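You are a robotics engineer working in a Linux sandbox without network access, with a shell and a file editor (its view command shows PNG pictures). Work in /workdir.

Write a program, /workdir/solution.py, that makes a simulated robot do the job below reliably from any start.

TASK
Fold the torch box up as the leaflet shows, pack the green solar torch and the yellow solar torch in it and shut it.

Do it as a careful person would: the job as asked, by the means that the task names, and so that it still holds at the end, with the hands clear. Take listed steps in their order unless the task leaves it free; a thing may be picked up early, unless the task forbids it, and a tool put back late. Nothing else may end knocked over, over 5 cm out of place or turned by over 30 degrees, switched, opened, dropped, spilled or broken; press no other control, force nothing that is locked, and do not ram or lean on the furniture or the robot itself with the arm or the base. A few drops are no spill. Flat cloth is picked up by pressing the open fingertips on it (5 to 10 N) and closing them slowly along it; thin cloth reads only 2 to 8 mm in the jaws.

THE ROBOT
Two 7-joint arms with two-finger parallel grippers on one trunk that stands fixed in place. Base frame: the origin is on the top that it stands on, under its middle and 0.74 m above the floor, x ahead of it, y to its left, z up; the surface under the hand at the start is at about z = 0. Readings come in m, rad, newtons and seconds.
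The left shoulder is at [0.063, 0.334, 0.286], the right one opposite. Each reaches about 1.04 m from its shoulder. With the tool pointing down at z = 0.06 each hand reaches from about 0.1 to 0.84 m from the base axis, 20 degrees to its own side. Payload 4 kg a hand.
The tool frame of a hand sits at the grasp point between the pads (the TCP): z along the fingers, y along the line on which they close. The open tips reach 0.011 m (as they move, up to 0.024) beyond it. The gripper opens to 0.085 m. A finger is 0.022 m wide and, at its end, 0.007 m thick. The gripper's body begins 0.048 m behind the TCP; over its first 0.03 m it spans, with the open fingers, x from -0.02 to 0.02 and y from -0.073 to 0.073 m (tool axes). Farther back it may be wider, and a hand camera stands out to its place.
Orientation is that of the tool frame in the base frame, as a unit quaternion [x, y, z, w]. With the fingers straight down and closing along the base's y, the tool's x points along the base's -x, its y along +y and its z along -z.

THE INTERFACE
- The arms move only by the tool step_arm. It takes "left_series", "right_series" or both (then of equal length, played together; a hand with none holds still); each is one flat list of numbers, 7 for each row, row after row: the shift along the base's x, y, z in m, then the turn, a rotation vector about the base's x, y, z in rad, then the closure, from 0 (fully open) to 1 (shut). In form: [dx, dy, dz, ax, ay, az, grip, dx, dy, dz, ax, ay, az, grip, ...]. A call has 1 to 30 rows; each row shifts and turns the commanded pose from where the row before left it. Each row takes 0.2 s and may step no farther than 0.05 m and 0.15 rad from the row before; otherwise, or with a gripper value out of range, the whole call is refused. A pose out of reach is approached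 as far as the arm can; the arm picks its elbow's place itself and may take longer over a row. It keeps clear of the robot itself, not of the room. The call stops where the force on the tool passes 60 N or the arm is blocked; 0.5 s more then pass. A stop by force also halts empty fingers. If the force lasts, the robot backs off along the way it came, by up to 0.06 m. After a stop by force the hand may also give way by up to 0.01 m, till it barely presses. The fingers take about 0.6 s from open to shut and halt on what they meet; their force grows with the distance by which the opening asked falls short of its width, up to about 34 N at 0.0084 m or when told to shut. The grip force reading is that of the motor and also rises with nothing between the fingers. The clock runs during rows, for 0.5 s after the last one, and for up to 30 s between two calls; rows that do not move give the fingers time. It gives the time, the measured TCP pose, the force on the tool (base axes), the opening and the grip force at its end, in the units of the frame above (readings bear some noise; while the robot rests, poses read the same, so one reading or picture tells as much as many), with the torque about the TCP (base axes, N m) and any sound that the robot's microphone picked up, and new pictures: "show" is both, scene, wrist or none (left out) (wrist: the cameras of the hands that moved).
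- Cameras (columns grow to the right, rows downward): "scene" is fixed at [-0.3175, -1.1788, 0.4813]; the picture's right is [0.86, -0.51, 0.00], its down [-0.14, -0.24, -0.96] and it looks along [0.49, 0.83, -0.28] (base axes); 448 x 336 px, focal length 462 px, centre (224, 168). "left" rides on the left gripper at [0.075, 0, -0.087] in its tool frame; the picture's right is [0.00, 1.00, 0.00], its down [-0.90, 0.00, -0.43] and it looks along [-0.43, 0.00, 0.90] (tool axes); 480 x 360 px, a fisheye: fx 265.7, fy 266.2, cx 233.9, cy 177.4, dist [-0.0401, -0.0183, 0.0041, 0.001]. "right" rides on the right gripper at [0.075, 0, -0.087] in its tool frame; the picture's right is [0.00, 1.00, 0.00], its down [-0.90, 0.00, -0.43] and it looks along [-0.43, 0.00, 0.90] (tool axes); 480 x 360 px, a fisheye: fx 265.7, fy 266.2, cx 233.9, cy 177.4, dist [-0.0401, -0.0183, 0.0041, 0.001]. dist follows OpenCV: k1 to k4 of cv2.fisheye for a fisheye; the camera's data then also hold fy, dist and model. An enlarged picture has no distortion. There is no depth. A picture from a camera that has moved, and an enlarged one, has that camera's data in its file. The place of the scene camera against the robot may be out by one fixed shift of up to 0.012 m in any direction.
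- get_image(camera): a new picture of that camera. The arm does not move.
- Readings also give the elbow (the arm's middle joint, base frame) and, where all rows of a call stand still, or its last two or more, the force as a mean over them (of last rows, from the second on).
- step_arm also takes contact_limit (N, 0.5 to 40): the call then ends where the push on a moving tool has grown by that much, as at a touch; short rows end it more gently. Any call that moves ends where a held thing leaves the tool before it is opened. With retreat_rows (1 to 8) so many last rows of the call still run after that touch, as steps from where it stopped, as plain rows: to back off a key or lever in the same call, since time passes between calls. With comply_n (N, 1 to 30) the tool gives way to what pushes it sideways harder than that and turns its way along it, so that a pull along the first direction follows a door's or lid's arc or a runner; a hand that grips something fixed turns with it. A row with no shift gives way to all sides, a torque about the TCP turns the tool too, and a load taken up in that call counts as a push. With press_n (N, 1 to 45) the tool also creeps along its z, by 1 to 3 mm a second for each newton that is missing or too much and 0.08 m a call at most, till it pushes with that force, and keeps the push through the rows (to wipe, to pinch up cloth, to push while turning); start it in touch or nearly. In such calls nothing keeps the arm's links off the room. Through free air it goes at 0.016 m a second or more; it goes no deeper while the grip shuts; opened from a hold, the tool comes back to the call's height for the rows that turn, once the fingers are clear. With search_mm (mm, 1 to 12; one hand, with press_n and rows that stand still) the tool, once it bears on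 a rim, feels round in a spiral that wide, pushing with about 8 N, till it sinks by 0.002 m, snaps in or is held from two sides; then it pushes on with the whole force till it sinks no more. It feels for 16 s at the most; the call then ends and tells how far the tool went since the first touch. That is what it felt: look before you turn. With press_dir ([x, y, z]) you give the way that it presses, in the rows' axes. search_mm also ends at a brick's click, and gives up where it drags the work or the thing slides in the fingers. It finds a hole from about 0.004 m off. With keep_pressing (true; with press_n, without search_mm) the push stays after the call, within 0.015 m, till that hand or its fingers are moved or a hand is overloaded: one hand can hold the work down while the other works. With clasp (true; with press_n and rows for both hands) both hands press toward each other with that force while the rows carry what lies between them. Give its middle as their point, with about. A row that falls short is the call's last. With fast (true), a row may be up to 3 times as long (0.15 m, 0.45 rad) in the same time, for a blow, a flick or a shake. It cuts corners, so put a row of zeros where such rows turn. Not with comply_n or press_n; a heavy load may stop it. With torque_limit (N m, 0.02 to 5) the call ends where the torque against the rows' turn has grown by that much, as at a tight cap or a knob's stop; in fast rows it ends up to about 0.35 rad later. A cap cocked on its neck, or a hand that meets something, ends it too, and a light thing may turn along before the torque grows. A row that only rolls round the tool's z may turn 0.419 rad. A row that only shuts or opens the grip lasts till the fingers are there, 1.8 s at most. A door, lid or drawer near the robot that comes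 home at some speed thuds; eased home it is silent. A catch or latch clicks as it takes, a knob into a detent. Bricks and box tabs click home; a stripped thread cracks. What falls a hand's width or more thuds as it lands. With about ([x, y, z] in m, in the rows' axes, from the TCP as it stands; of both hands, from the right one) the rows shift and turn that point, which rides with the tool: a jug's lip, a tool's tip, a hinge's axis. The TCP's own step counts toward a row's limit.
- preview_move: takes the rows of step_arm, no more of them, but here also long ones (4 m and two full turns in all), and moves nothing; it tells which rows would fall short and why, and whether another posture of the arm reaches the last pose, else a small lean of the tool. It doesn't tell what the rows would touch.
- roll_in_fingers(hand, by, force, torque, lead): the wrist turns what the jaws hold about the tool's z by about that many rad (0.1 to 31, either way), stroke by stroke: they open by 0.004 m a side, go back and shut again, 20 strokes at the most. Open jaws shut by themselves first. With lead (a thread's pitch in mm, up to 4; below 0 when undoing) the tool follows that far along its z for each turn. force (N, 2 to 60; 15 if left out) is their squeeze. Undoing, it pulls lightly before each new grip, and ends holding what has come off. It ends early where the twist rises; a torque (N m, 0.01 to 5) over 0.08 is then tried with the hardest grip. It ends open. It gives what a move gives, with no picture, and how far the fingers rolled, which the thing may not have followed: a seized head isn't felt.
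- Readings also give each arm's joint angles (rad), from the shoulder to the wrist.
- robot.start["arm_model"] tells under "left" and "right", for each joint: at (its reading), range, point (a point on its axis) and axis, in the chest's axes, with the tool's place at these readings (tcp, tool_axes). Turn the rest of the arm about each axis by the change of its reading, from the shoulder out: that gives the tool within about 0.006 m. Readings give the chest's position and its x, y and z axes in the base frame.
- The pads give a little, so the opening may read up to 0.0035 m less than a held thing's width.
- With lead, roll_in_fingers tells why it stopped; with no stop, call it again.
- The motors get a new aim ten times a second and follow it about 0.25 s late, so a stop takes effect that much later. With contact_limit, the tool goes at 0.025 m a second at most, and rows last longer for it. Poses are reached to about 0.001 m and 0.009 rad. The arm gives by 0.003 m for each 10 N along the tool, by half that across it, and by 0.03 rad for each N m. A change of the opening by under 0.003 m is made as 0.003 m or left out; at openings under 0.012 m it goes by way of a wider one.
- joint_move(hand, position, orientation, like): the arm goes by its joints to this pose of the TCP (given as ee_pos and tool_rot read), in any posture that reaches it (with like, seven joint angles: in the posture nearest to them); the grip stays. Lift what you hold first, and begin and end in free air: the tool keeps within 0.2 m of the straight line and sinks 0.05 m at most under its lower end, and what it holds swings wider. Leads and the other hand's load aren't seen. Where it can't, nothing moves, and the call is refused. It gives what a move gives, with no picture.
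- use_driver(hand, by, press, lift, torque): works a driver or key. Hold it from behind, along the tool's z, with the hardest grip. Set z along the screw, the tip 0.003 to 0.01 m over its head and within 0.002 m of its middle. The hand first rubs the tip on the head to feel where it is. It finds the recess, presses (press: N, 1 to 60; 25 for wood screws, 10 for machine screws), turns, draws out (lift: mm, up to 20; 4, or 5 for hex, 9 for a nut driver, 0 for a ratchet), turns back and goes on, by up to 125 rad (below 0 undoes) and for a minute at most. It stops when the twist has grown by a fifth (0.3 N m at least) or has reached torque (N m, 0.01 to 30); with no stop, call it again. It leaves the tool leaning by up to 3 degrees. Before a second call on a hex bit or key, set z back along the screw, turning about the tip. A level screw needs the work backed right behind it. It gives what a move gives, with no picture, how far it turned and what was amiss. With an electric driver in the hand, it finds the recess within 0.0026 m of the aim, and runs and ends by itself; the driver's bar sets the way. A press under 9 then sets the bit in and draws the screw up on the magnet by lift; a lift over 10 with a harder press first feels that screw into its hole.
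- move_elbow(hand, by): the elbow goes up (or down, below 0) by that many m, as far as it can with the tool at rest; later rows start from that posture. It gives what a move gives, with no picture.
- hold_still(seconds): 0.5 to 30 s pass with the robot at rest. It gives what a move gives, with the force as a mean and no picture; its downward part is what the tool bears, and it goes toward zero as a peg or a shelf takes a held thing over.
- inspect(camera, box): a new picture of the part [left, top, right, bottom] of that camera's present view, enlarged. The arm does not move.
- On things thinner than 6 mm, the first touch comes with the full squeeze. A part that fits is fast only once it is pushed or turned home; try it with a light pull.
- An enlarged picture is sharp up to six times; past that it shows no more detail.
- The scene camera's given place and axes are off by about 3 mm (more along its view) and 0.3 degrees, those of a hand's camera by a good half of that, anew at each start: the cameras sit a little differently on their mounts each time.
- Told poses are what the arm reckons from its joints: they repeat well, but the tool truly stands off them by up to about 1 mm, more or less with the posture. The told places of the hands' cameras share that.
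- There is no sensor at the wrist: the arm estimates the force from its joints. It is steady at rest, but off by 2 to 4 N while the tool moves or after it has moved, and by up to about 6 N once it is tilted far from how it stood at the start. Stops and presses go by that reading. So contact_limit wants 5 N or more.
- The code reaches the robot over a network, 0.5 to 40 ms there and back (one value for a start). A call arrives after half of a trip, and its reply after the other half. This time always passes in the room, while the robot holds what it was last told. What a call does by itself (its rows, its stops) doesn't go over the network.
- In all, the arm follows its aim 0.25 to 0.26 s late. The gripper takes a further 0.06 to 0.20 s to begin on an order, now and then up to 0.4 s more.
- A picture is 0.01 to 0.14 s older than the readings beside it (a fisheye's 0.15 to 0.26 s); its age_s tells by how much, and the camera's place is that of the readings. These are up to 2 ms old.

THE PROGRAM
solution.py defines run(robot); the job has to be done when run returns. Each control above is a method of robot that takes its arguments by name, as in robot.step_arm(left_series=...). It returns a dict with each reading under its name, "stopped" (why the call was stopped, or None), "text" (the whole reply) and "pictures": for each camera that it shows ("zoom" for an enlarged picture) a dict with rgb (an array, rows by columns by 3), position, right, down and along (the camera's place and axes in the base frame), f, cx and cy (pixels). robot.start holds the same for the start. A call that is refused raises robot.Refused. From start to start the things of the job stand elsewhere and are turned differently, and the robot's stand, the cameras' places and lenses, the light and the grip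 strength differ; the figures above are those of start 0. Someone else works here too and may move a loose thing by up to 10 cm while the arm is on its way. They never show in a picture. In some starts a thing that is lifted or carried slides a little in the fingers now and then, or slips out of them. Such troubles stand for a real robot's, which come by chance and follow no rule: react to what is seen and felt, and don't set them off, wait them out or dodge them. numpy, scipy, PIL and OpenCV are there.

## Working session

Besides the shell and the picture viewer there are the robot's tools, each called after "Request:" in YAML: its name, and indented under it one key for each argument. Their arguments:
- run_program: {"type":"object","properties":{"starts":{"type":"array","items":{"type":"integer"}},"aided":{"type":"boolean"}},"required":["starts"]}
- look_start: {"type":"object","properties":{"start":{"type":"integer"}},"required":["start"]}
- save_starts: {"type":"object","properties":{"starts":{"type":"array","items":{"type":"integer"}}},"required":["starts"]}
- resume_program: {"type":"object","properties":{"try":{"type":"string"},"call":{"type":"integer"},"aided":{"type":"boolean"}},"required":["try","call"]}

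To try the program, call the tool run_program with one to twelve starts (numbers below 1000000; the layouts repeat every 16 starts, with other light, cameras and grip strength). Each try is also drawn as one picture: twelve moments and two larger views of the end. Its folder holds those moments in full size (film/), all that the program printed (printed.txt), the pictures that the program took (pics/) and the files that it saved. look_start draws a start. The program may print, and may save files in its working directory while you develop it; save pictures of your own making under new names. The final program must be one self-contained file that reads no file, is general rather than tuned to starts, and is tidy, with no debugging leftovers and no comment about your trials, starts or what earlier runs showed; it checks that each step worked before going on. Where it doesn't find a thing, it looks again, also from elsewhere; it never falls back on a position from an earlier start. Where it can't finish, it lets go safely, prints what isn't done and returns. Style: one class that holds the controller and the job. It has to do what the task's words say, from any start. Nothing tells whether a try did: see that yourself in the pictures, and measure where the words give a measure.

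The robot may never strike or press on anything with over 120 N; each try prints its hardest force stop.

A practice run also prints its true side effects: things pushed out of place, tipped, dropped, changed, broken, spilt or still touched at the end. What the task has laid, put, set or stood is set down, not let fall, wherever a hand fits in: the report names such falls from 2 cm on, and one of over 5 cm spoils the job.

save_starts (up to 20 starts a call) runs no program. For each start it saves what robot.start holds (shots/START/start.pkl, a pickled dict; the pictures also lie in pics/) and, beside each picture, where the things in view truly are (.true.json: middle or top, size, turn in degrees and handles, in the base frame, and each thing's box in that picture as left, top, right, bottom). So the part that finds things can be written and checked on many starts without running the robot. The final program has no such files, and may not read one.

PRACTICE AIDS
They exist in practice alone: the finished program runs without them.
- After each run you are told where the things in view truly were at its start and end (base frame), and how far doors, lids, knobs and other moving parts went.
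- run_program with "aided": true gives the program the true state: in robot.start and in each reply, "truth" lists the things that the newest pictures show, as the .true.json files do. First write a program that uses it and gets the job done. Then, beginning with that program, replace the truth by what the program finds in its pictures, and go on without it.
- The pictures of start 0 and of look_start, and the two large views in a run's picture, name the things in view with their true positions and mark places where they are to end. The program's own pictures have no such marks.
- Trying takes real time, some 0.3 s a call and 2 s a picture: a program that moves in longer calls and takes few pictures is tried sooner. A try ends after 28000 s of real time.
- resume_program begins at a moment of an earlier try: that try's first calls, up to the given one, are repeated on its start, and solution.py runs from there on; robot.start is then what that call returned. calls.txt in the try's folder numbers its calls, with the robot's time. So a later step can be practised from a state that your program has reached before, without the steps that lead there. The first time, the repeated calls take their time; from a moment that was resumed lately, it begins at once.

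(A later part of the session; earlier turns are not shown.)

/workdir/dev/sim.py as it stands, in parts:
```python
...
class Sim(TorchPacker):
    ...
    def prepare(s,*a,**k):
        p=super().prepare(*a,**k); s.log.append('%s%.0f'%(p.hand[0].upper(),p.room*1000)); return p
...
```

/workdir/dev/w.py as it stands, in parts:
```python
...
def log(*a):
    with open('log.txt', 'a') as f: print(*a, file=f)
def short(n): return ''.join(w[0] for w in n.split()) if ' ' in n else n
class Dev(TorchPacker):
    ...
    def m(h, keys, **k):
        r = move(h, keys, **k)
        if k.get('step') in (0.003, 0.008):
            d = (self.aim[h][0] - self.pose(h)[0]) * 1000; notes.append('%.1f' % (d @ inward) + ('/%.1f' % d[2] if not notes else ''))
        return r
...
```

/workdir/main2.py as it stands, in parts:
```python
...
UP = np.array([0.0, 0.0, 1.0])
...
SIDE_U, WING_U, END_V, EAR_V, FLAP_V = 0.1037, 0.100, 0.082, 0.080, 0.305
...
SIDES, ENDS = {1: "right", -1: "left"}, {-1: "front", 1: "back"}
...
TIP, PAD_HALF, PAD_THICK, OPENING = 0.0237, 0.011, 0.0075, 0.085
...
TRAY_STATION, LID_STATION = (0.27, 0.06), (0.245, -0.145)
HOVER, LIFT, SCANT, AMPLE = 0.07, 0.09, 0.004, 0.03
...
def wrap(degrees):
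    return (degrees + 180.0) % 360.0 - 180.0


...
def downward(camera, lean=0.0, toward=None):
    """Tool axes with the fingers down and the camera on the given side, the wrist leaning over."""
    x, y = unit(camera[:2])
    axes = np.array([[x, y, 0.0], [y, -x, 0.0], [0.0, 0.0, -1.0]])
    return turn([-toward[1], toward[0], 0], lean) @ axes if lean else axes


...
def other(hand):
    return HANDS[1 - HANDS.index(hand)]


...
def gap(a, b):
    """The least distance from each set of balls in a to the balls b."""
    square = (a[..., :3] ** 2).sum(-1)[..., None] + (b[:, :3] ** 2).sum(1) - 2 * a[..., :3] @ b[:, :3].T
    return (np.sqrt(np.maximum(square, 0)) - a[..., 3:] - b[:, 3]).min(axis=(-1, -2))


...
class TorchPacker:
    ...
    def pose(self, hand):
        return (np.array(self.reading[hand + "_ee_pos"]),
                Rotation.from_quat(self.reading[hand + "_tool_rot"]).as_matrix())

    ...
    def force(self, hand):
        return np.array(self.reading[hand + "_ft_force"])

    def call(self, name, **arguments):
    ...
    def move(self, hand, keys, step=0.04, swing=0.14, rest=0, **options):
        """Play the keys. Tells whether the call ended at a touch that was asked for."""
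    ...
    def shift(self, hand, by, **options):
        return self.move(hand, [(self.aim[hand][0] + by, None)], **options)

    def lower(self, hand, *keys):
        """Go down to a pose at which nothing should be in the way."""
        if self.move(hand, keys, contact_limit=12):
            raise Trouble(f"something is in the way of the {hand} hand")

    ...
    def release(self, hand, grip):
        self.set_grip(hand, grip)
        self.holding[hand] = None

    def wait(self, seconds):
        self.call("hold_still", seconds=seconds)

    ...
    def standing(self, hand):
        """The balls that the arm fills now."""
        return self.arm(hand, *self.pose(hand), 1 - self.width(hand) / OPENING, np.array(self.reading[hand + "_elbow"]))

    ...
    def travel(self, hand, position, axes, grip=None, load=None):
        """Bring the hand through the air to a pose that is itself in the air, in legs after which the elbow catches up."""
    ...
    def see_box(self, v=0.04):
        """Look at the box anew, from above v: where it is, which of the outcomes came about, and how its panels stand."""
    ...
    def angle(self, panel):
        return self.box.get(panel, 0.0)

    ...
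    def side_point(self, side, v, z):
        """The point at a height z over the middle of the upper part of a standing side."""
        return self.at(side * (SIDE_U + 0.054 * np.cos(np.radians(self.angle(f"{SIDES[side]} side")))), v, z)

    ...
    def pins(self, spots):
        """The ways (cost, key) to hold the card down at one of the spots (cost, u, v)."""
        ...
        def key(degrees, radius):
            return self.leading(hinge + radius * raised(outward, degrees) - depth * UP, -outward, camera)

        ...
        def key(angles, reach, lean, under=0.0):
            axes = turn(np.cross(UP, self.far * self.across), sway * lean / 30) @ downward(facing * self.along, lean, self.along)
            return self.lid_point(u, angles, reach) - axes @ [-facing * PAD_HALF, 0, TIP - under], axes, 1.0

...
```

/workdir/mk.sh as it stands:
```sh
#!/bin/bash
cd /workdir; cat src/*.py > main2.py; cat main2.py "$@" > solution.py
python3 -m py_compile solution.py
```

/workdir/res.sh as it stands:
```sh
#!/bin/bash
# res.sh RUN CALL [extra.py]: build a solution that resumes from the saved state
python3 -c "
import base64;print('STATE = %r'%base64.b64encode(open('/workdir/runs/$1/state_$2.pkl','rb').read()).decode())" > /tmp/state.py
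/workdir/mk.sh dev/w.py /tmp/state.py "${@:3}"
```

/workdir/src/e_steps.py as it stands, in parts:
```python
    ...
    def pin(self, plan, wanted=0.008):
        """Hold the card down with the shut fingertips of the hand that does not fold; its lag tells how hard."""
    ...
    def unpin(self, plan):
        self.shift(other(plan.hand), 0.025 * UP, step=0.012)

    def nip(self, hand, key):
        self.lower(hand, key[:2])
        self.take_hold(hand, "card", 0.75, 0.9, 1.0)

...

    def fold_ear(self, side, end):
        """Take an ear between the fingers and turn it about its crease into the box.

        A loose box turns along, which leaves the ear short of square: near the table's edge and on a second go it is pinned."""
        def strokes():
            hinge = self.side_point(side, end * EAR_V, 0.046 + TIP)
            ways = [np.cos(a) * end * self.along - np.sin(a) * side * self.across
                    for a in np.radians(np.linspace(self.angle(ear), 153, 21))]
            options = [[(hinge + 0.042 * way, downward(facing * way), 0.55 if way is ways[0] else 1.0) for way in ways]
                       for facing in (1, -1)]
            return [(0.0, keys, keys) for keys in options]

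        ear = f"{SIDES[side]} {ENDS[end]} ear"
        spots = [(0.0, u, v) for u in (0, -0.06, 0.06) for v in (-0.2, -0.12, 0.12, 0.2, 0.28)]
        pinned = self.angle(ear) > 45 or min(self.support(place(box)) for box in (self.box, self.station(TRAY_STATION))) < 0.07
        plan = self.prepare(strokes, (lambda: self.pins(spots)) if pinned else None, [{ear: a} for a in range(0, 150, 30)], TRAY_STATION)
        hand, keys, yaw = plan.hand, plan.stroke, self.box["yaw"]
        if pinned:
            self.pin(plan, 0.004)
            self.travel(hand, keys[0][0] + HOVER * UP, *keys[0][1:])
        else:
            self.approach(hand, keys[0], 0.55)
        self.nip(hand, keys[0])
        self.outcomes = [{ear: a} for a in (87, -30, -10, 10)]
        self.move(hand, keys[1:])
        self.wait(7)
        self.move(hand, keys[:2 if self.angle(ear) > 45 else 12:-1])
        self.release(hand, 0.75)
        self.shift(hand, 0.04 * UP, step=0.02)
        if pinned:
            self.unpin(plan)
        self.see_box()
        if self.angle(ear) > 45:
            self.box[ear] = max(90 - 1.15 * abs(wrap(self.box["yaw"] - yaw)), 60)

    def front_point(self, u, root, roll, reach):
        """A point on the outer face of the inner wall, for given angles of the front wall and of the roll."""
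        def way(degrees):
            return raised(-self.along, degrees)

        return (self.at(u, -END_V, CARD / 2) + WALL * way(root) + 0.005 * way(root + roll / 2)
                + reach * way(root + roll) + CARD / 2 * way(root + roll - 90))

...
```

View /tmp/m.png

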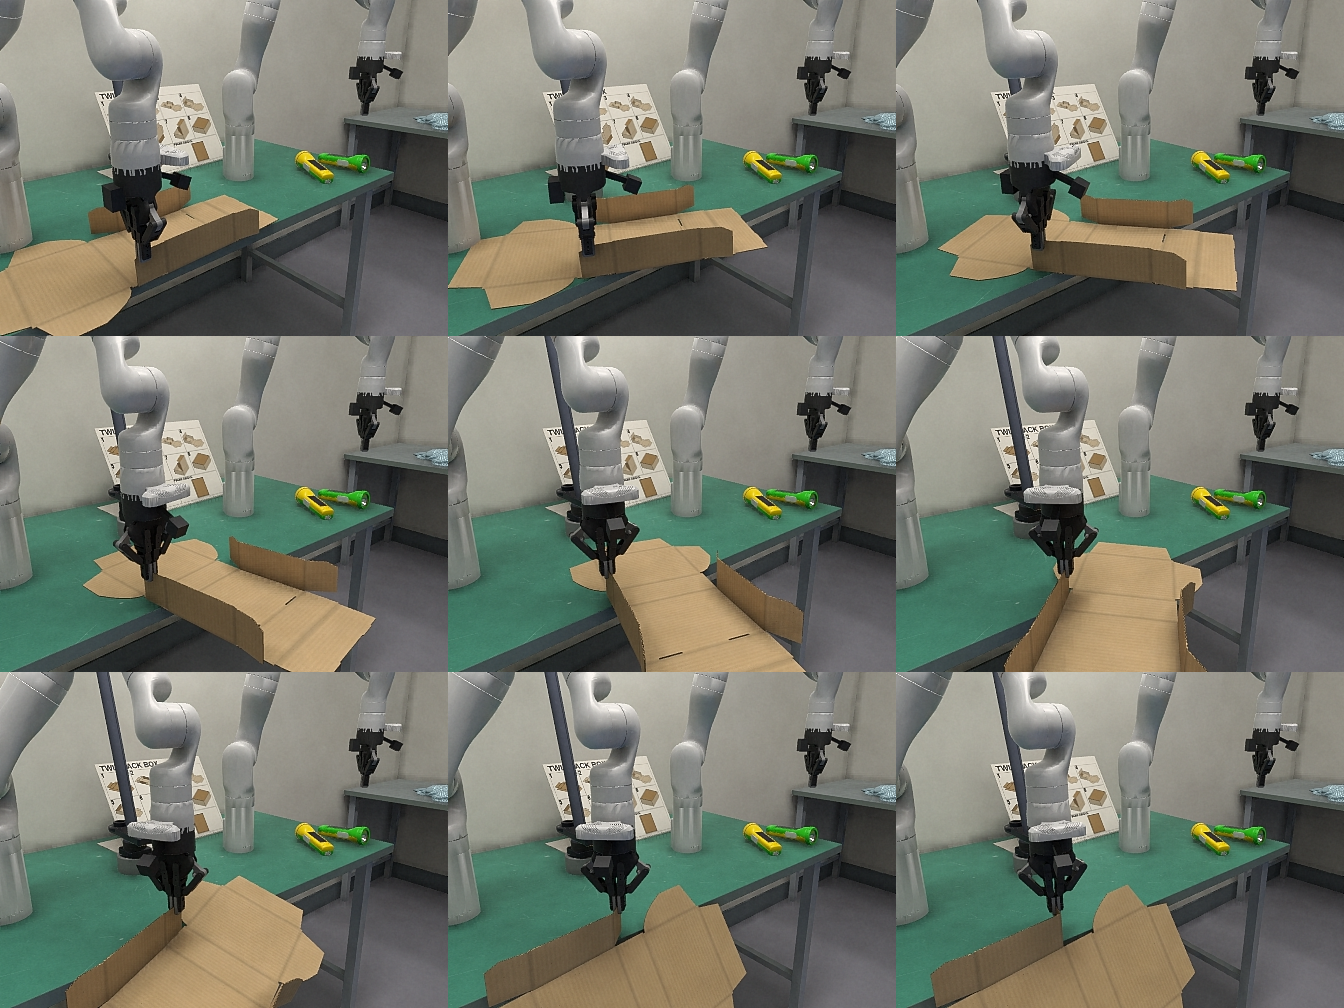

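```bash
cd /workdir && cp -r src dev/src_v9a && cat dev/ed.py && cat dev/sim.py && PYTHONPATH=dev python3 - <<'EOF'
from ed import *
s=open('src/e_steps.py').read()
a=s.index('    def fold_ear(');b=s.index('    def front_point(')
s=s[:a]+'''    def fold_ear(self, side, end):
        """Take an ear between the fingers and turn it about its crease into the box.

        What the box turns along by, in spite of the hand that pins it, leaves the ear short of square."""
        def strokes():
            hinge = self.side_point(side, end * EAR_V, 0.046 + TIP)
            ways = [np.cos(a) * end * self.along - np.sin(a) * side * self.across
                    for a in np.radians(np.linspace(self.angle(ear), 153, 21))]
            options = [[(hinge + 0.042 * way, downward(facing * way), 0.55 if way is ways[0] else 1.0) for way in ways]
                       for facing in (1, -1)]
            return [(0.0, keys, keys) for keys in options]

        ear = f"{SIDES[side]} {ENDS[end]} ear"
        spots = [(0.0, u, v) for u in (0, -0.06, 0.06) for v in (-0.2, -0.12, 0.12, 0.2, 0.28)]
        plan = self.prepare(strokes, lambda: self.pins(spots), [{ear: a} for a in range(0, 150, 30)], TRAY_STATION)
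        hand, keys, yaw = plan.hand, plan.stroke, self.box["yaw"]
        self.pin(plan, 0.004)
        self.travel(hand, keys[0][0] + HOVER * UP, *keys[0][1:])
        self.nip(hand, keys[0])
        self.outcomes = [{ear: a} for a in (87, -30, -10, 10)]
        self.move(hand, keys[1:])
        self.wait(7)
        self.move(hand, keys[:2 if self.angle(ear) > 45 else 12:-1])
        self.release(hand, 0.75)
        self.shift(hand, 0.04 * UP, step=0.02)
        self.unpin(plan)
        self.see_box()
        if self.angle(ear) > 45:
            self.box[ear] = max(90 - 1.15 * abs(wrap(self.box["yaw"] - yaw)), 60)

'''+s[b:]
open('src/e_steps.py','w').write(s)
EOF
./mk.sh; export OMP_NUM_THREADS=1 OPENBLAS_NUM_THREADS=1; (time timeout 560 python3 dev/sim.py 0 1 2 3 4 5 6 7 > /tmp/s1.txt 2>&1 &  timeout 560 python3 dev/sim.py 8 9 10 11 12 13 14 15 > /tmp/s2.txt 2>&1; wait); cut -c1-400 /tmp/s1.txt /tmp/s2.txt
```

```text
def sub(path, old, new):
    s = open(path).read(); assert s.count(old) == 1, (path, old, s.count(old)); open(path, 'w').write(s.replace(old, new))
def cut(path, a, b, new=''):
    s = open(path).read(); i = s.index(a); j = s.index(b, i); open(path, 'w').write(s[:i] + new + s[j:])
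A, B, C, D, E = (f'/workdir/src/{n}.py' for n in ('a_head', 'b_motion', 'c_look', 'd_plan', 'e_steps'))
"""kinematic dry run of the whole job: python3 dev/sim.py 0 1 2 ..."""
import pickle, sys, time
sys.path.insert(0,'/workdir')
import main2 as M
from main2 import *
np.set_printoptions(precision=3, suppress=True, linewidth=200)
M.settle=lambda views,kind,shape,starts,*a: dict(starts[0])
M.fit_torch=lambda v,t:dict(t); M.slide_in_fingers=lambda *a:np.zeros(3); M.has_moved=lambda *a:False; M.agreement=lambda *a:(1,1e5); M.overlap=M.strays=lambda *a:0; M.fit_card=lambda v,b,*a:(b,None)
W=pickle.load(open('/workdir/dev/worlds.pkl','rb'))
class Sim(TorchPacker):
    verbose=0
    def __init__(s,n,change=None):
        class R: start=pickle.load(open(f'/workdir/shots/{n}/start.pkl','rb'))
        super().__init__(R); s.reading=dict(s.reading); w=pickle.loads(pickle.dumps(W[n])); s.log=[]; s.t=0; s.low=1; s.n=n
        for h in HANDS:
            p=R.start['pictures'][h]; pos,ax=s.pose(h)
            s.camera[h]=dict(position=(p['position']-pos)@ax,axes=ax.T@np.column_stack([p['right'],p['down'],p['along']]),centre=np.array([p['cx'],p['cy']]),focal=np.array([p['f'],p['fy']]),dist=list(p['dist']))
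            s.put(h,*s.home(h)); s.aim[h]=s.pose(h); s.grip[h]=1.0
        s.box,s.torches=w['box'],w['torches']
        tab={0:(0.293,-0.15),3:(0.293,-0.05),14:(0.293,-0.05),7:(-0.04,-0.2),4:(0.013,0.145),1:(0.012,-0.2),5:(0.013,-0.15),2:(0.013,-0.2),6:(0.013,-0.15),8:(-0.14,0.094)}.get(n,(0.06,-0.2))
        s.table=dict(x=tab[0],y=tab[1],yaw=0)
        s.set_leaflet(w['leaflet'] or (dict(x=-0.176,y=0.094,yaw=90) if n==8 else dict(x=s.table['x']-0.1,y=s.table['y']-0.06,yaw=90)))
        if change: change(s)
    def set_leaflet(s,l):
        f=leaflet_faces(l); s.leaflet=cKDTree(covering(f,12)); s.footprint=specks(f[0][::2]*[1,1,0])
    def put(s,h,p,a,g):
        s.reading.update({h+'_ee_pos':p,h+'_tool_rot':Rotation.from_matrix(a).as_quat(),h+'_grip_width':max((1-g)*OPENING,0.04*isinstance(s.holding[h],tuple)),h+'_elbow':s.posture(h,p,a)[0],h+'_ft_force':[0,0,15],h+'_joint angles':[0]*7})
    def call(s,name,**a):
        if name=='step_arm':
            for h in HANDS:
                for r in np.reshape(a.get(h+'_series',[]),(-1,7)):
                    assert np.linalg.norm(r[:3])<=0.05 and np.linalg.norm(r[3:6])<=0.15
                    p,ax=s.pose(h); k=(p+r[:3],Rotation.from_rotvec(r[3:6]).as_matrix()@ax,r[6]); s.put(h,*k); s.t+=0.2
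                    f,sl=s.shape(h,[k]); s.low=min(s.low,sl[0],gap(f[0],s.standing(other(h))))
            s.t+=0.5
        return dict(stopped=None,text='')
    def view(s,h): return dict(hand=h,axes=s.pose(h)[1]@s.camera[h]['axes'])
    def see_torches(s): pass
    def pin(s,plan,*a): h=other(plan.hand); s.approach(h,plan.pin,1.0); s.lower(h,plan.pin[:2])
    def pry_up(s,h,approach,lift,release,bite):
        s.travel(h,approach[0][0]+0.01*UP,*approach[0][1:]); s.move(h,approach+lift+release); return np.zeros(3)
    def push(s,k,h,p): super().push(k,h,p); s.log.append('PUSH'+h[0]+'(%.3f,%.3f,%.0f)'%(s.box['x'],s.box['y'],wrap(s.box['yaw'])))
    def drag(s,k,h,*a): super().drag(k,h,*a); s.log.append('DRAG'+h[0]+'(%.3f,%.3f,%.0f)'%(s.box['x'],s.box['y'],wrap(s.box['yaw'])))
    def carry(s,t,plan,fl): super().carry(t,plan,fl); s.log.append('%s%s(%.2f,%.2f)%d/%d:%.0f'%('PACK' if fl else 'PARK',plan.hand[0],t['x'],t['y'],*plan.stroke[0][1:],plan.room*1000))
    def prepare(s,*a,**k):
        p=super().prepare(*a,**k); s.log.append('%s%.0f'%(p.hand[0].upper(),p.room*1000)); return p
    def go(s):
        t=time.time()
        try:
            for st in list(s.steps())[1:]:
                t0=time.time(); s.low=1
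                st[2]()
                if not st[1]() and ('side' in st[0] or 'pack' in st[0]): st[2]()
                if s.verbose: print(st[0],s.log,'%.0fs'%(time.time()-t0),flush=True); s.log=[]
                if s.low<0.003: s.log.append('LOW%.0f'%(s.low*1000))
                if time.time()-t0>15: s.log.append('[%.0fs]'%(time.time()-t0))
        except Trouble as e: s.log.append('TROUBLE %s: %s'%(st[0],e))
        print(s.n,' '.join(s.log),'| sim %.0f s cpu %.0f s'%(s.t,time.time()-t),flush=True)
if __name__=='__main__':
    Sim.verbose='v' in sys.argv
    for n in sys.argv[1:]:
        if n!='v': Sim(int(n)).go()
0 R29 PARKl(0.54,0.26)15/0:30 DRAGl(0.240,0.060,0) R22 L30 DRAGr(0.255,0.030,0) R30 R19 L30 DRAGr(0.255,0.060,0) R20 L22 L30 L30 DRAGl(0.245,-0.145,0) R25 L30 R22 PACKl(0.24,-0.16)0/0:30 PACKr(0.24,-0.10)15/0:18 R22 | sim 782 s cpu 40 s
1 PARKr(0.28,-0.66)0/0:30 R30 DRAGl(0.270,-0.060,-180) L27 R30 L13 L30 R24 L23 R30 R30 R30 DRAGr(0.245,0.145,-180) L28 L30 L22 PACKr(0.24,0.16)0/0:30 PACKr(0.24,0.10)0/0:30 L22 | sim 753 s cpu 45 s
2 PARKr(0.16,-0.64)-15/0:30 R30 [16s] PARKr(0.18,-0.74)0/0:30 DRAGl(0.270,-0.060,-180) L27 R30 L13 L30 R24 L23 R30 R30 R30 DRAGr(0.245,0.145,-180) L28 L30 L22 PACKr(0.24,0.16)0/0:30 PACKr(0.24,0.10)0/0:30 L22 | sim 782 s cpu 47 s
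3 PARKr(0.32,-0.46)30/0:30 R30 PARKl(0.50,0.42)30/0:30 DRAGl(0.255,0.060,0) R24 L30 DRAGl(0.255,0.030,0) R30 R29 L30 DRAGl(0.270,0.060,0) R23 L30 L30 L30 DRAGl(0.245,-0.145,0) R28 L30 R22 PACKl(0.24,-0.16)0/0:30 PACKr(0.24,-0.10)0/0:30 R22 | sim 793 s cpu 47 s
4 L14 PARKl(0.22,0.66)0/0:30 DRAGr(0.270,-0.060,-180) L27 R30 L13 L30 R24 L23 R30 R30 R30 DRAGr(0.245,0.145,-180) L28 L30 L22 PACKl(0.24,0.16)15/0:30 PACKl(0.24,0.10)-15/0:30 L22 | sim 720 s cpu 28 s
5 PARKr(0.16,-0.64)15/0:30 R30 L19 DRAGl(0.270,-0.060,-180) R30 L13 L30 R24 PARKr(0.24,-0.54)0/0:30 L23 R30 R30 R30 DRAGr(0.245,0.145,-180) L28 L30 L22 PACKr(0.24,0.16)0/0:30 PACKr(0.24,0.10)0/0:30 L22 | sim 758 s cpu 39 s
6 PARKr(0.14,-0.66)0/-12:14 R30 DRAGl(0.270,-0.060,-180) L27 R30 L13 L30 R24 L23 R30 R30 R30 DRAGr(0.245,0.145,-180) L28 L30 L22 PACKr(0.24,0.16)0/0:30 PACKr(0.24,0.10)0/0:30 L22 | sim 750 s cpu 33 s
7 L26 DRAGl(0.255,-0.060,-180) L21 R30 DRAGl(0.270,-0.030,-180) L30 L30 R30 L19 R29 R30 R30 DRAGl(0.245,0.145,-180) L28 L30 L22 PACKr(0.24,0.16)0/0:30 PACKr(0.24,0.10)0/0:30 L22 | sim 756 s cpu 36 s
8 PARKl(0.08,0.62)30/0:30 PUSHr(0.026,0.215,-179) PUSHl(0.074,0.232,179) R10 [18s] PARKl(-0.12,0.56)-30/12:7 DRAGr(0.074,-0.168,-133) DRAGl(0.165,-0.060,48) L30 [24s] DRAGl(0.105,-0.060,-120) DRAGl(0.165,0.060,132) L25 [22s] DRAGl(0.145,-0.165,-24) DRAGl(0.165,-0.060,48) R25 [26s] DRAGr(0.165,0.150,48) R22 [23s] R22 LOW2 L19 DRAGr(0.170,-0.145,24) R30 DRAGl(0.155,-0.145,-12) L30 DRAGl(0.140,-0.145
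9 PARKr(0.26,-0.64)0/0:30 R30 L26 R30 DRAGl(0.285,-0.060,-180) L21 L30 R30 L23 R30 R30 R30 DRAGr(0.245,0.145,-180) L28 L30 L22 PACKr(0.24,0.16)0/0:30 PACKr(0.24,0.10)0/0:30 L22 | sim 751 s cpu 30 s
10 PARKr(0.16,-0.66)0/0:27 R30 L19 PARKr(0.32,-0.64)0/0:30 DRAGl(0.270,-0.060,-180) R30 L13 L30 R24 L23 R30 R30 R30 DRAGr(0.245,0.145,-180) L28 L30 L22 PACKr(0.24,0.16)0/0:30 PACKr(0.24,0.10)0/0:30 L22 | sim 780 s cpu 36 s
11 R30 L21 DRAGl(0.270,-0.060,-180) R30 L13 L30 R24 L23 R30 R30 R30 PARKr(0.26,-0.66)0/0:30 DRAGr(0.245,0.145,-180) L28 L30 L22 PACKr(0.24,0.16)0/0:30 PACKr(0.24,0.10)0/0:30 L22 | sim 749 s cpu 31 s
12 L30 L20 R29 DRAGl(0.285,-0.060,-180) L21 L30 R30 PARKr(0.24,-0.70)0/0:30 L23 R30 R30 R30 DRAGr(0.245,0.145,-180) L28 L30 L22 PACKr(0.24,0.16)0/0:30 PACKr(0.24,0.10)0/0:30 L22 | sim 745 s cpu 31 s
13 PARKr(0.20,-0.68)-15/0:30 R30 L29 PARKr(0.36,-0.68)0/0:30 DRAGl(0.270,-0.060,-180) R30 L13 L30 R24 L23 R30 R30 R30 DRAGr(0.245,0.145,-180) L28 L30 L22 PACKr(0.24,0.16)0/0:30 PACKr(0.24,0.10)0/0:30 L22 | sim 776 s cpu 45 s
14 PARKr(0.32,-0.44)15/0:30 L28 PARKl(0.50,0.42)30/0:30 DRAGl(0.225,0.060,0) R23 [18s] L30 DRAGl(0.210,0.030,0) R21 [17s] R30 DRAGl(0.240,0.030,0) L23 [19s] DRAGl(0.255,0.090,0) R22 L25 L30 L30 DRAGl(0.230,-0.145,0) R27 L25 R25 PACKl(0.23,-0.16)0/0:30 PACKr(0.23,-0.10)0/0:30 R25 | sim 807 s cpu 95 s
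15 R30 PARKr(0.28,-0.60)0/0:30 DRAGl(0.270,-0.060,-180) L27 R30 L13 L30 R24 L23 R30 R30 R30 DRAGr(0.245,0.145,-180) L28 L30 L22 PACKr(0.24,0.16)15/0:12 PACKr(0.24,0.10)0/0:30 L22 | sim 741 s cpu 41 s
real	5m15.611s
user	4m36.006s
sys	0m34.566s
```

```bash
cd /workdir && grep -n -A40 "crease the .* wing" runs/116_start240/log.txt | tail -42 | cut -c1-200
```

```text
54:632-665 crease the right wing: l30 tries 1 t=1356
55-   [670] twisted right [1.241, -0.337, 1.751] -> [1.415, -0.183, 2.082] [ 0.297 -0.543  0.226]
56-   [672] twisted right [1.504, -0.38, 2.196] -> [1.625, -0.328, 2.382] [ 0.304 -0.621  0.22 ]
57-   [673] twisted right [1.625, -0.328, 2.382] -> [1.861, -0.281, 2.705] [ 0.304 -0.621  0.22 ]
58-   [674] untwist right [1.861, -0.281, 2.705] -> [-0.726, 0.262, 0.185] [ 0.304 -0.621  0.22 ]
59-  #690 see1 (0.245,-0.145,-0.1)  ag 0.983 st 0.012 F5
60-   [711] pry 1.4/-1.9 2.8 3.6 5.0
61-  #726 see1 (0.246,-0.146,-0.1) lw=93/None ag 0.985 st 0.000 F22
62:665-726 crease the left wing: r28 tries 1 t=1493
63-  !! FAKE slide-22
64-  #740 see1 (0.246,-0.146,0.2) floor=0/None bw=26/None rw=91/None ag 0.988 st 0.000 F3
65-  #750 grasp left w=41.7 [0.539 0.249 0.029] None
66-  #765 see1 (0.245,-0.149,0.6)  ag 0.969 st 0.000 F4
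67-726-765 pack the first torch: r21 tries 1 t=1583
68-  !! FAKE slipover
69-  #777 grasp right w=42.0 [ 0.25  -0.461  0.029] None
70-     slipped at [ 0.257 -0.144  0.17 ]
71-!! While trying to pack the second torch: the held thing left the tool (faked).
72-  #791 see1 (0.245,-0.148,0.5) flap=53/None ag 0.959 st 0.000 F4
73-  #800 torches [array([  0.26,  -0.1 , 178.5 ])] [(np.float64(-0.027021878629061243), np.float64(-1.2703764513977944))]
74-  !! FAKE torch
75-     [-0.004 -0.017] -1
76-  #806 grasp right w=37.5 [ 0.272 -0.101  0.029] None
77-  #820 see1 (0.245,-0.148,0.5)  ag 0.956 st 0.000 F4
78-765-820 pack the second torch:  tries 2 t=1699
79-  !! FAKE box belief [-0.044  0.002] -4
80-!! While trying to shut the lid: the box is not where it was.
81-  #847 see1 (0.245,-0.148,0.4)  ag 0.961 st 0.000 F6
82-  #877 see1 (0.246,-0.148,-0.3) bw=88/None lid=89/None flap=88/None ag 0.991 st 0.000 F5
83-820-877 shut the lid: r23 tries 2 t=1846
84-!! The box is folded, packed and shut.
```

```bash
cd /workdir; cat > /tmp/e.py <<'EOF'
STOP = "roll the front wall into its slots"
EOF
./res.sh 116_start244 240 /tmp/e.py
```

```text
(no output)
```

Request:
resume_program:
  try: "116_start244"
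  call: 240
  aided: true

```text
start 244: the program ran to its end; ended at 998 s after 240 calls; force stops 1, the hardest at 60 N; side effects: none; picture: runs/118_start244/film.png
truly, at the start (base frame, m): torch box middle [0.114, 0.154, 0.001], turned 173.0 degrees; green solar torch middle [0.236, -0.257, 0.024], turned 97.0 degrees; torch box inside top [0.114, 0.153, 0.002], turned 173.0 degrees; yellow solar torch middle [0.209, 0.522, 0.024], turned 64.0 degrees; torch box left side middle [0.25, 0.137, 0.001], turned to 0.0 degrees (shut 90.0, open 0.0); torch box left back ear middle [0.236, 0.029, 0.001], turned to 0.0 degrees (shut 90.0, open 0.0); torch box left front ear middle [0.263, 0.245, 0.001], turned to -0.0 degrees (shut 90.0, open 0.0); torch box left lid wing middle [0.211, -0.091, 0.001], turned to 0.0 degrees (shut 90.0, open 0.0); torch box inner wall middle [0.137, 0.338, 0.001], turned to -0.0 degrees (shut 90.0, open 0.0); torch box back wall middle [0.1, 0.039, 0.001], turned to -0.0 degrees (shut 90.0, open 0.0)
truly, at the end (base frame, m): torch box middle [0.317, -0.024, 0.001], turned 154.0 degrees; green solar torch middle [0.22, 0.661, 0.024], turned -90.0 degrees; torch box inside top [0.316, -0.025, 0.002], turned 154.0 degrees; yellow solar torch middle [0.209, 0.522, 0.024], turned 64.0 degrees; solar lid middle [0.117, -0.6, 0.005], turned 90.0 degrees; mirror cone middle [-0.013, -0.6, 0.009], turned 90.0 degrees; lantern globe middle [-0.013, -0.72, 0.03], turned 90.0 degrees; torch box lid flap middle [0.171, -0.324, 0.001], turned to 0.2 degrees (shut 90.0, open 0.0); torch box left lid wing middle [0.329, -0.286, 0.001], turned to 0.4 degrees (shut 90.0, open 0.0); lantern foot middle [0.037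, -0.86, 0.02], turned 90.0 degrees
truly, parts that move: torch box left side turns from 90 (shut) to 0 (open) degrees: 0 at the start, 0 to 90.9 on the way, 89.2 at the end; torch box left back ear turns from 90 (shut) to 0 (open) degrees: 0 at the start, -27.1 to 153 on the way, 90 at the end; torch box left front ear turns from 90 (shut) to 0 (open) degrees: -0 at the start, -28.2 to 153.9 on the way, 89.6 at the end; torch box left lid wing turns from 90 (shut) to 0 (open) degrees: 0 at the start, 0 to 0.4 on the way, 0.4 at the end; torch box inner wall turns from 90 (shut) to 0 (open) degrees: -0 at the start, -0 to 105.4 on the way, 92.3 at the end; torch box back wall turns from 90 (shut) to 0 (open) degrees: -0 at the start, -0.3 to 1.9 on the way, 0.2 at the end; torch box right side turns from 90 (shut) to 0 (open) degrees: 92.4 at the start, 83.2 to 92.4 on the way, 89.2 at the end; torch box right back ear turns from 90 (shut) to 0 (open) degrees: -29.4 at the start, -29.6 to 152.7 on the way, 88.6 at the end
While trying to fold the left back ear in: the right hand was stopped in row 18 (left hand): the force on the tool passed its limit at 60 N (the readings are from after the stop); the commanded pose is now the measured one.
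Not done: stop, and the steps after that are left.
```

```bash
cd /workdir && grep -v twist runs/118_start244/log.txt | cut -c1-220
```

```text
   [254] stop: stopped in row 18 (left hand): the force on the tool passed its limit at 60 N (the readings are from after the
!! While trying to fold the left back ear in: the right hand was stopped in row 18 (left hand): the force on the tool passed its limit at 60 N (the readings are from after the stop); the commanded pose is now the measure
  #273 see1 (0.315,-0.025,152.9) err(-0.9,1.0,-0.1) tilt 0 rs=84/84 rfe=-29/-30 rbe=-29/-29 ls=86/88 lfe=-28/-11 lbe=4/3 ag 0.986 st 0.000 F12
  #294 torches [array([0.222, 0.66 , 1.8  ]), array([  0.21 ,   0.521, 154.5  ])] []
   [300] pin 9N lean 0
  #320 see1 (0.317,-0.026,153.3) err(-0.1,0.8,0.3) tilt 0 lbe=87/90 ag 0.981 st 0.001 F9
240-320 fold the left back ear in: r30 tries 2 t=656
   [327] pin 10N lean 25
  #351 see1 (0.316,-0.025,154.3) err(-0.2,-0.4,0.3) tilt 0 rs=88/89 rfe=-31/-30 rbe=87/89 ls=88/88 lbe=89/90 ag 0.981 st 0.002 F10
320-351 fold the right back ear in: l30 tries 1 t=723
  #391 see1 (0.316,-0.026,154.2) err(0.0,-1.2,0.2) tilt 0 rs=90/89 rbe=89/89 lfe=87/90 ag 0.982 st 0.000 F14
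351-391 fold the left front ear in: l30 tries 1 t=812
   [409] pin 7N lean 0
  #429 see1 (0.317,-0.024,154.2) err(0.5,0.9,0.2) tilt 0 rfe=87/88 lfe=90/90 ag 0.985 st 0.000 F7
391-429 fold the right front ear in: l30 tries 1 t=891
   [451] pry 0.1/0.0 1.6 3.1 -0.1
   [462] heard: click, click
  #472 see1 (0.316,-0.024,154.2) err(-0.8,0.1,0.2) tilt 0 fw=89/90 wt=90/87 iw=90/92 rfe=90/90 ag 0.981 st 0.000 F27
429-472 roll the front wall into its slots: l26 tries 1 t=984
!! Not done: stop, and the steps after that are left.
```

```bash
cd /workdir && sed -n 240,262p runs/118_start244/calls.txt | tr '\n' ';'; cat > /tmp/e.py <<'EOF'
STOP = "fold the left back ear in"
_mv = Dev.move
def mv(self, hand, keys, *a, **k):
    def note(i):
        r = self.call('get_image', camera='scene'); T = self.fresh; o = other(hand)
        log('   ', self.n, i, self.pose(hand)[0], self.force(hand), 'pin', self.pose(o)[0], self.force(o), 'gap %.3f' % gap(self.standing(hand), self.standing(o)), self.reading['left_elbow'], self.reading['right_elbow'], {k: (T[k].get('centre'), T[k].get('yaw'), T[k].get('tilt')) if k == 'torch box' else T[k].get('now') for k in T if k in ('torch box', 'left back ear')})
    if self.holding[hand] == 'card' and len(keys) > 5:
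        note('start')
        for i in range(0, len(keys), 3):
            _mv(self, hand, keys[i:i+3], *a, **k); note(i)
        return False
    return _mv(self, hand, keys, *a, **k)
Dev.move = mv
ATTEMPTS = 1
EOF
./res.sh 116_start244 240 /tmp/e.py
```

```text
240 480.7 s get_image;241 488.3 s step_arm;242 489.8 s step_arm;243 490.7 s step_arm;244 490.7 s get_image;245 497.1 s step_arm;246 498.2 s step_arm;247 501.5 s step_arm;248 505.2 s step_arm;249 506.3 s move_elbow;250 507.0 s step_arm;251 508.4 s move_elbow;252 512.4 s step_arm;253 514.8 s step_arm;254 518.8 s step_arm;255 520.4 s step_arm;256 521.8 s step_arm;257 523.2 s step_arm;258 526.6 s step_arm;259 531.2 s step_arm;260 533.2 s step_arm;261 534.3 s move_elbow;262 535.8 s move_elbow;
```

Request:
resume_program:
  try: "116_start244"
  call: 240
  aided: true

```text
start 244: the program ran to its end; ended at 541 s after 31 calls; force stops 1, the hardest at 60 N; side effects: twin green on the floor; twin box right side is still touched; twin box right front ear is still touched; twin box does not stay where it was left; picture: runs/119_start244/film.png
truly, at the start (base frame, m): torch box middle [0.114, 0.154, 0.001], turned 173.0 degrees; green solar torch middle [0.236, -0.257, 0.024], turned 97.0 degrees; torch box inside top [0.114, 0.153, 0.002], turned 173.0 degrees; yellow solar torch middle [0.209, 0.522, 0.024], turned 64.0 degrees; torch box left side middle [0.25, 0.137, 0.001], turned to 0.0 degrees (shut 90.0, open 0.0); torch box left back ear middle [0.236, 0.029, 0.001], turned to 0.0 degrees (shut 90.0, open 0.0); torch box left front ear middle [0.263, 0.245, 0.001], turned to -0.0 degrees (shut 90.0, open 0.0); torch box left lid wing middle [0.211, -0.091, 0.001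], turned to 0.0 degrees (shut 90.0, open 0.0); torch box inner wall middle [0.137, 0.338, 0.001], turned to -0.0 degrees (shut 90.0, open 0.0); torch box back wall middle [0.1, 0.039, 0.001], turned to -0.0 degrees (shut 90.0, open 0.0)
truly, at the end (base frame, m): torch box middle [0.302, 0.765, 0.118], turned -51.0 degrees; green solar torch middle [0.554, 1.491, -0.716], turned 135.0 degrees; torch box inside top [0.302, 0.767, 0.119], turned -51.0 degrees; yellow solar torch middle [0.209, 0.522, 0.024], turned 64.0 degrees; torch box right front ear middle [0.307, 0.64, 0.228], turned to -92.8 degrees (shut 90.0, open 0.0); torch box right side middle [0.335, 0.718, 0.238], turned to 32.7 degrees (shut 90.0, open 0.0); torch box front wall middle [0.227, 0.678, 0.105], turned to -0.1 degrees (shut 90.0, open 0.0); torch box wall top middle [0.204, 0.652, 0.101], turned to -0.0 degrees (shut 90.0, open 0.0); torch box inner wall middle [0.182, 0.625, 0.097], turned to 0.0 degrees (shut 90.0, open 0.0); torch box right back ear middle [0.414, 0.789, 0.25], turned to -28.6 degrees (shut 90.0, open 0.0); torch box back wall middle [0.377, 0.851, 0.131], turned to -3.2 degrees (shut 90.0, open 0.0); torch box left side middle [0.241, 0.829, 0.043], turned to 76.4 degrees (shut 90.0, open 0.0); solar lid middle [0.117, -0.6, 0.005], turned 90.0 degrees; torch box left front ear middle [0.178, 0.769, 0.006], turned to -68.4 degrees (shut 90.0, open 0.0); torch box right lid wing middle [0.502, 0.88, 0.244], turned to 0.2 degrees (shut 90.0, open 0.0); torch box left back ear middle [0.312, 0.911, 0.055], turned to -1.0 degrees (shut 90.0, open 0.0)
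truly, parts that move: torch box left side turns from 90 (shut) to 0 (open) degrees: 0 at the start, 0 to 91.4 on the way, 76.4 at the end; torch box left back ear turns from 90 (shut) to 0 (open) degrees: 0 at the start, -27.4 to 5.9 on the way, -1 at the end; torch box left front ear turns from 90 (shut) to 0 (open) degrees: -0 at the start, -88 to -0 on the way, -68.4 at the end; torch box left lid wing turns from 90 (shut) to 0 (open) degrees: 0 at the start, 0 to 1.4 on the way, 1.4 at the end; torch box inner wall turns from 90 (shut) to 0 (open) degrees: -0 at the start, -0 to 3.8 on the way, 0 at the end; torch box back wall turns from 90 (shut) to 0 (open) degrees: -0 at the start, -3.4 to 2.7 on the way, -3.2 at the end; torch box right side turns from 90 (shut) to 0 (open) degrees: 92.4 at the start, 32.7 to 95.2 on the way, 32.7 at the end; torch box right back ear turns from 90 (shut) to 0 (open) degrees: -29.4 at the start, -29.4 to -28.6 on the way, -28.6 at the end
While trying to fold the left back ear in: the right hand was stopped in row 4 (left hand): the force on the tool passed its limit at 60 N (the readings are from after the stop); the commanded pose is now the measured one.
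Not done: the robot could not fold the left back ear in, and the steps after that are left.
```

```bash
cd /workdir && cat runs/119_start244/log.txt | cut -c1-290; python3 -c "
from PIL import Image
import glob
f=sorted(glob.glob('runs/119_start244/pics/*scene.png'))[1:]
W=Image.new('RGB',(448*3,336*2))
for i,n in enumerate(f[:12:2]): W.paste(Image.open(n),(448*(i%3),336*(i//3)))
W.save('/tmp/m.png')"
```

```text
   [246] pin 9N lean 0
    254 start [ 0.395 -0.174  0.071] [-1.   1.7  3.7] pin [0.269 0.14  0.026] [-4.2  1.8  9.9] gap 0.184 [0.2321, 0.1901, 0.643] [0.2629, -0.267, 0.6491] {'torch box': ([0.27, -0.058, 0.004], -180.0, 2), 'left back ear': -27.4}
    256 0 [ 0.376 -0.179  0.072] [-0.6  2.7  5.2] pin [0.269 0.14  0.026] [-4.1  1.8  9.8] gap 0.188 [0.2321, 0.1901, 0.643] [0.242, -0.2491, 0.656] {'torch box': ([0.27, -0.057, 0.005], -180.0, 3), 'left back ear': -1.3}
    258 3 [ 0.36  -0.177  0.073] [ 3.9 -5.9  7.7] pin [0.27  0.14  0.026] [-1.6  1.3 10.4] gap 0.202 [0.2308, 0.1891, 0.6428] [0.2229, -0.2308, 0.661] {'torch box': ([0.269, -0.048, 0.003], 175.0, 1), 'left back ear': -1.2}
   [259] stop: stopped in row 4 (left hand): the force on the tool passed its limit at 60 N (the readings are from after the 
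!! While trying to fold the left back ear in: the right hand was stopped in row 4 (left hand): the force on the tool passed its limit at 60 N (the readings are from after the stop); the commanded pose is now the measured one.
240-259 fold the left back ear in: r30 tries 1 t=516
!! Not done: the robot could not fold the left back ear in, and the steps after that are left.
   [265] heard: thud, thud, thud
```

View /tmp/m.png

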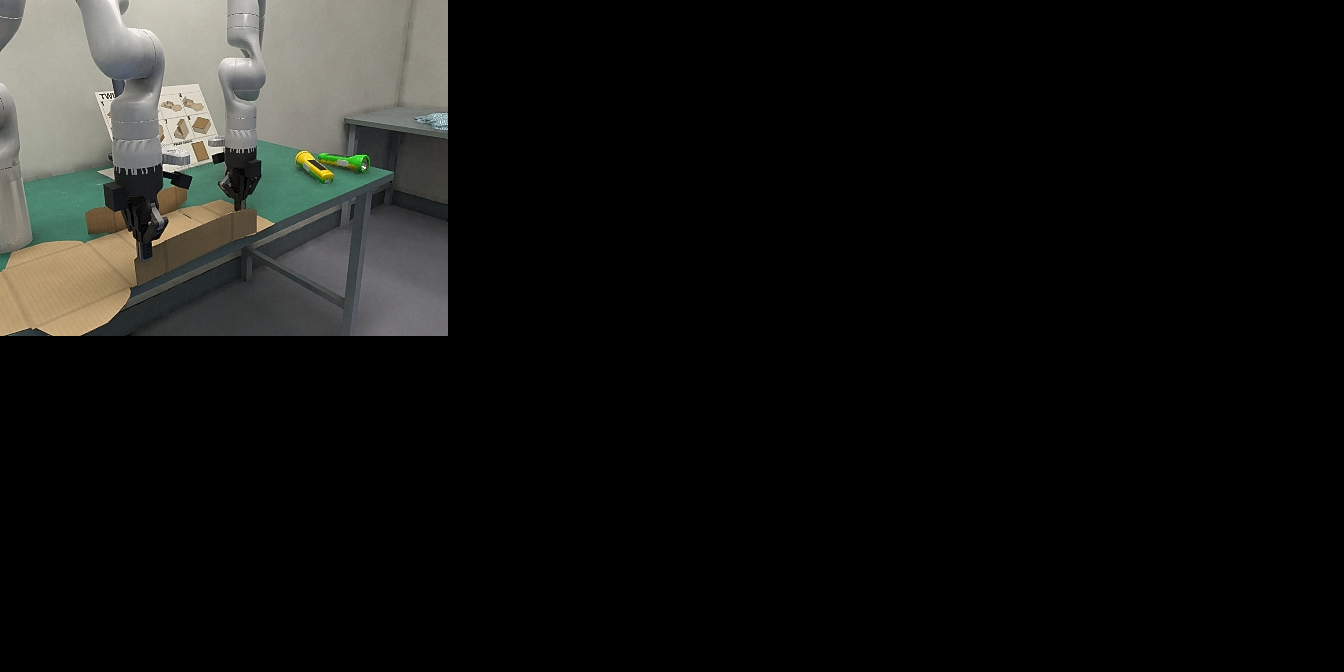

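```bash
cd /workdir && cat > /tmp/e.py <<'EOF'
STOP = "fold the left back ear in"
from PIL import Image
_mv = Dev.move; _nip = Dev.nip
def note(self, hand, i):
    self.call('get_image', camera='scene'); T = self.fresh; o = other(hand)
    Image.fromarray(self.call('inspect', camera='scene', box=[70, 210, 230, 330])['pictures']['zoom']['rgb']).save('z_%d.png' % self.n)
    log('   ', self.n, i, self.pose(hand)[0], self.force(hand), {short(k): (T[k].get('centre'), T[k].get('yaw'), T[k].get('tilt')) if k == 'torch box' else (T[k].get('now'), T[k]['centre'][2]) for k in T if k in ('torch box', 'left back ear', 'left side', 'back wall', 'front wall', 'lid', 'left front ear', 'left wing')})
def nip(self, hand, key):
    note(self, hand, 'hover'); self.lower(hand, key[:2]); note(self, hand, 'down')
    self.holding[hand] = 'card'
    for g in (0.75, 0.9, 1.0): self.move(hand, [(None, None, g)], rest=2); note(self, hand, g)
def mv(self, hand, keys, *a, **k):
    if self.holding[hand] == 'card' and len(keys) > 5:
        _mv(self, hand, keys[:3], *a, **k); note(self, hand, 'k3'); raise SystemExit
    return _mv(self, hand, keys, *a, **k)
Dev.move = mv; Dev.nip = nip
ATTEMPTS = 1
EOF
./res.sh 116_start244 240 /tmp/e.py
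```

```text
(no output)
```

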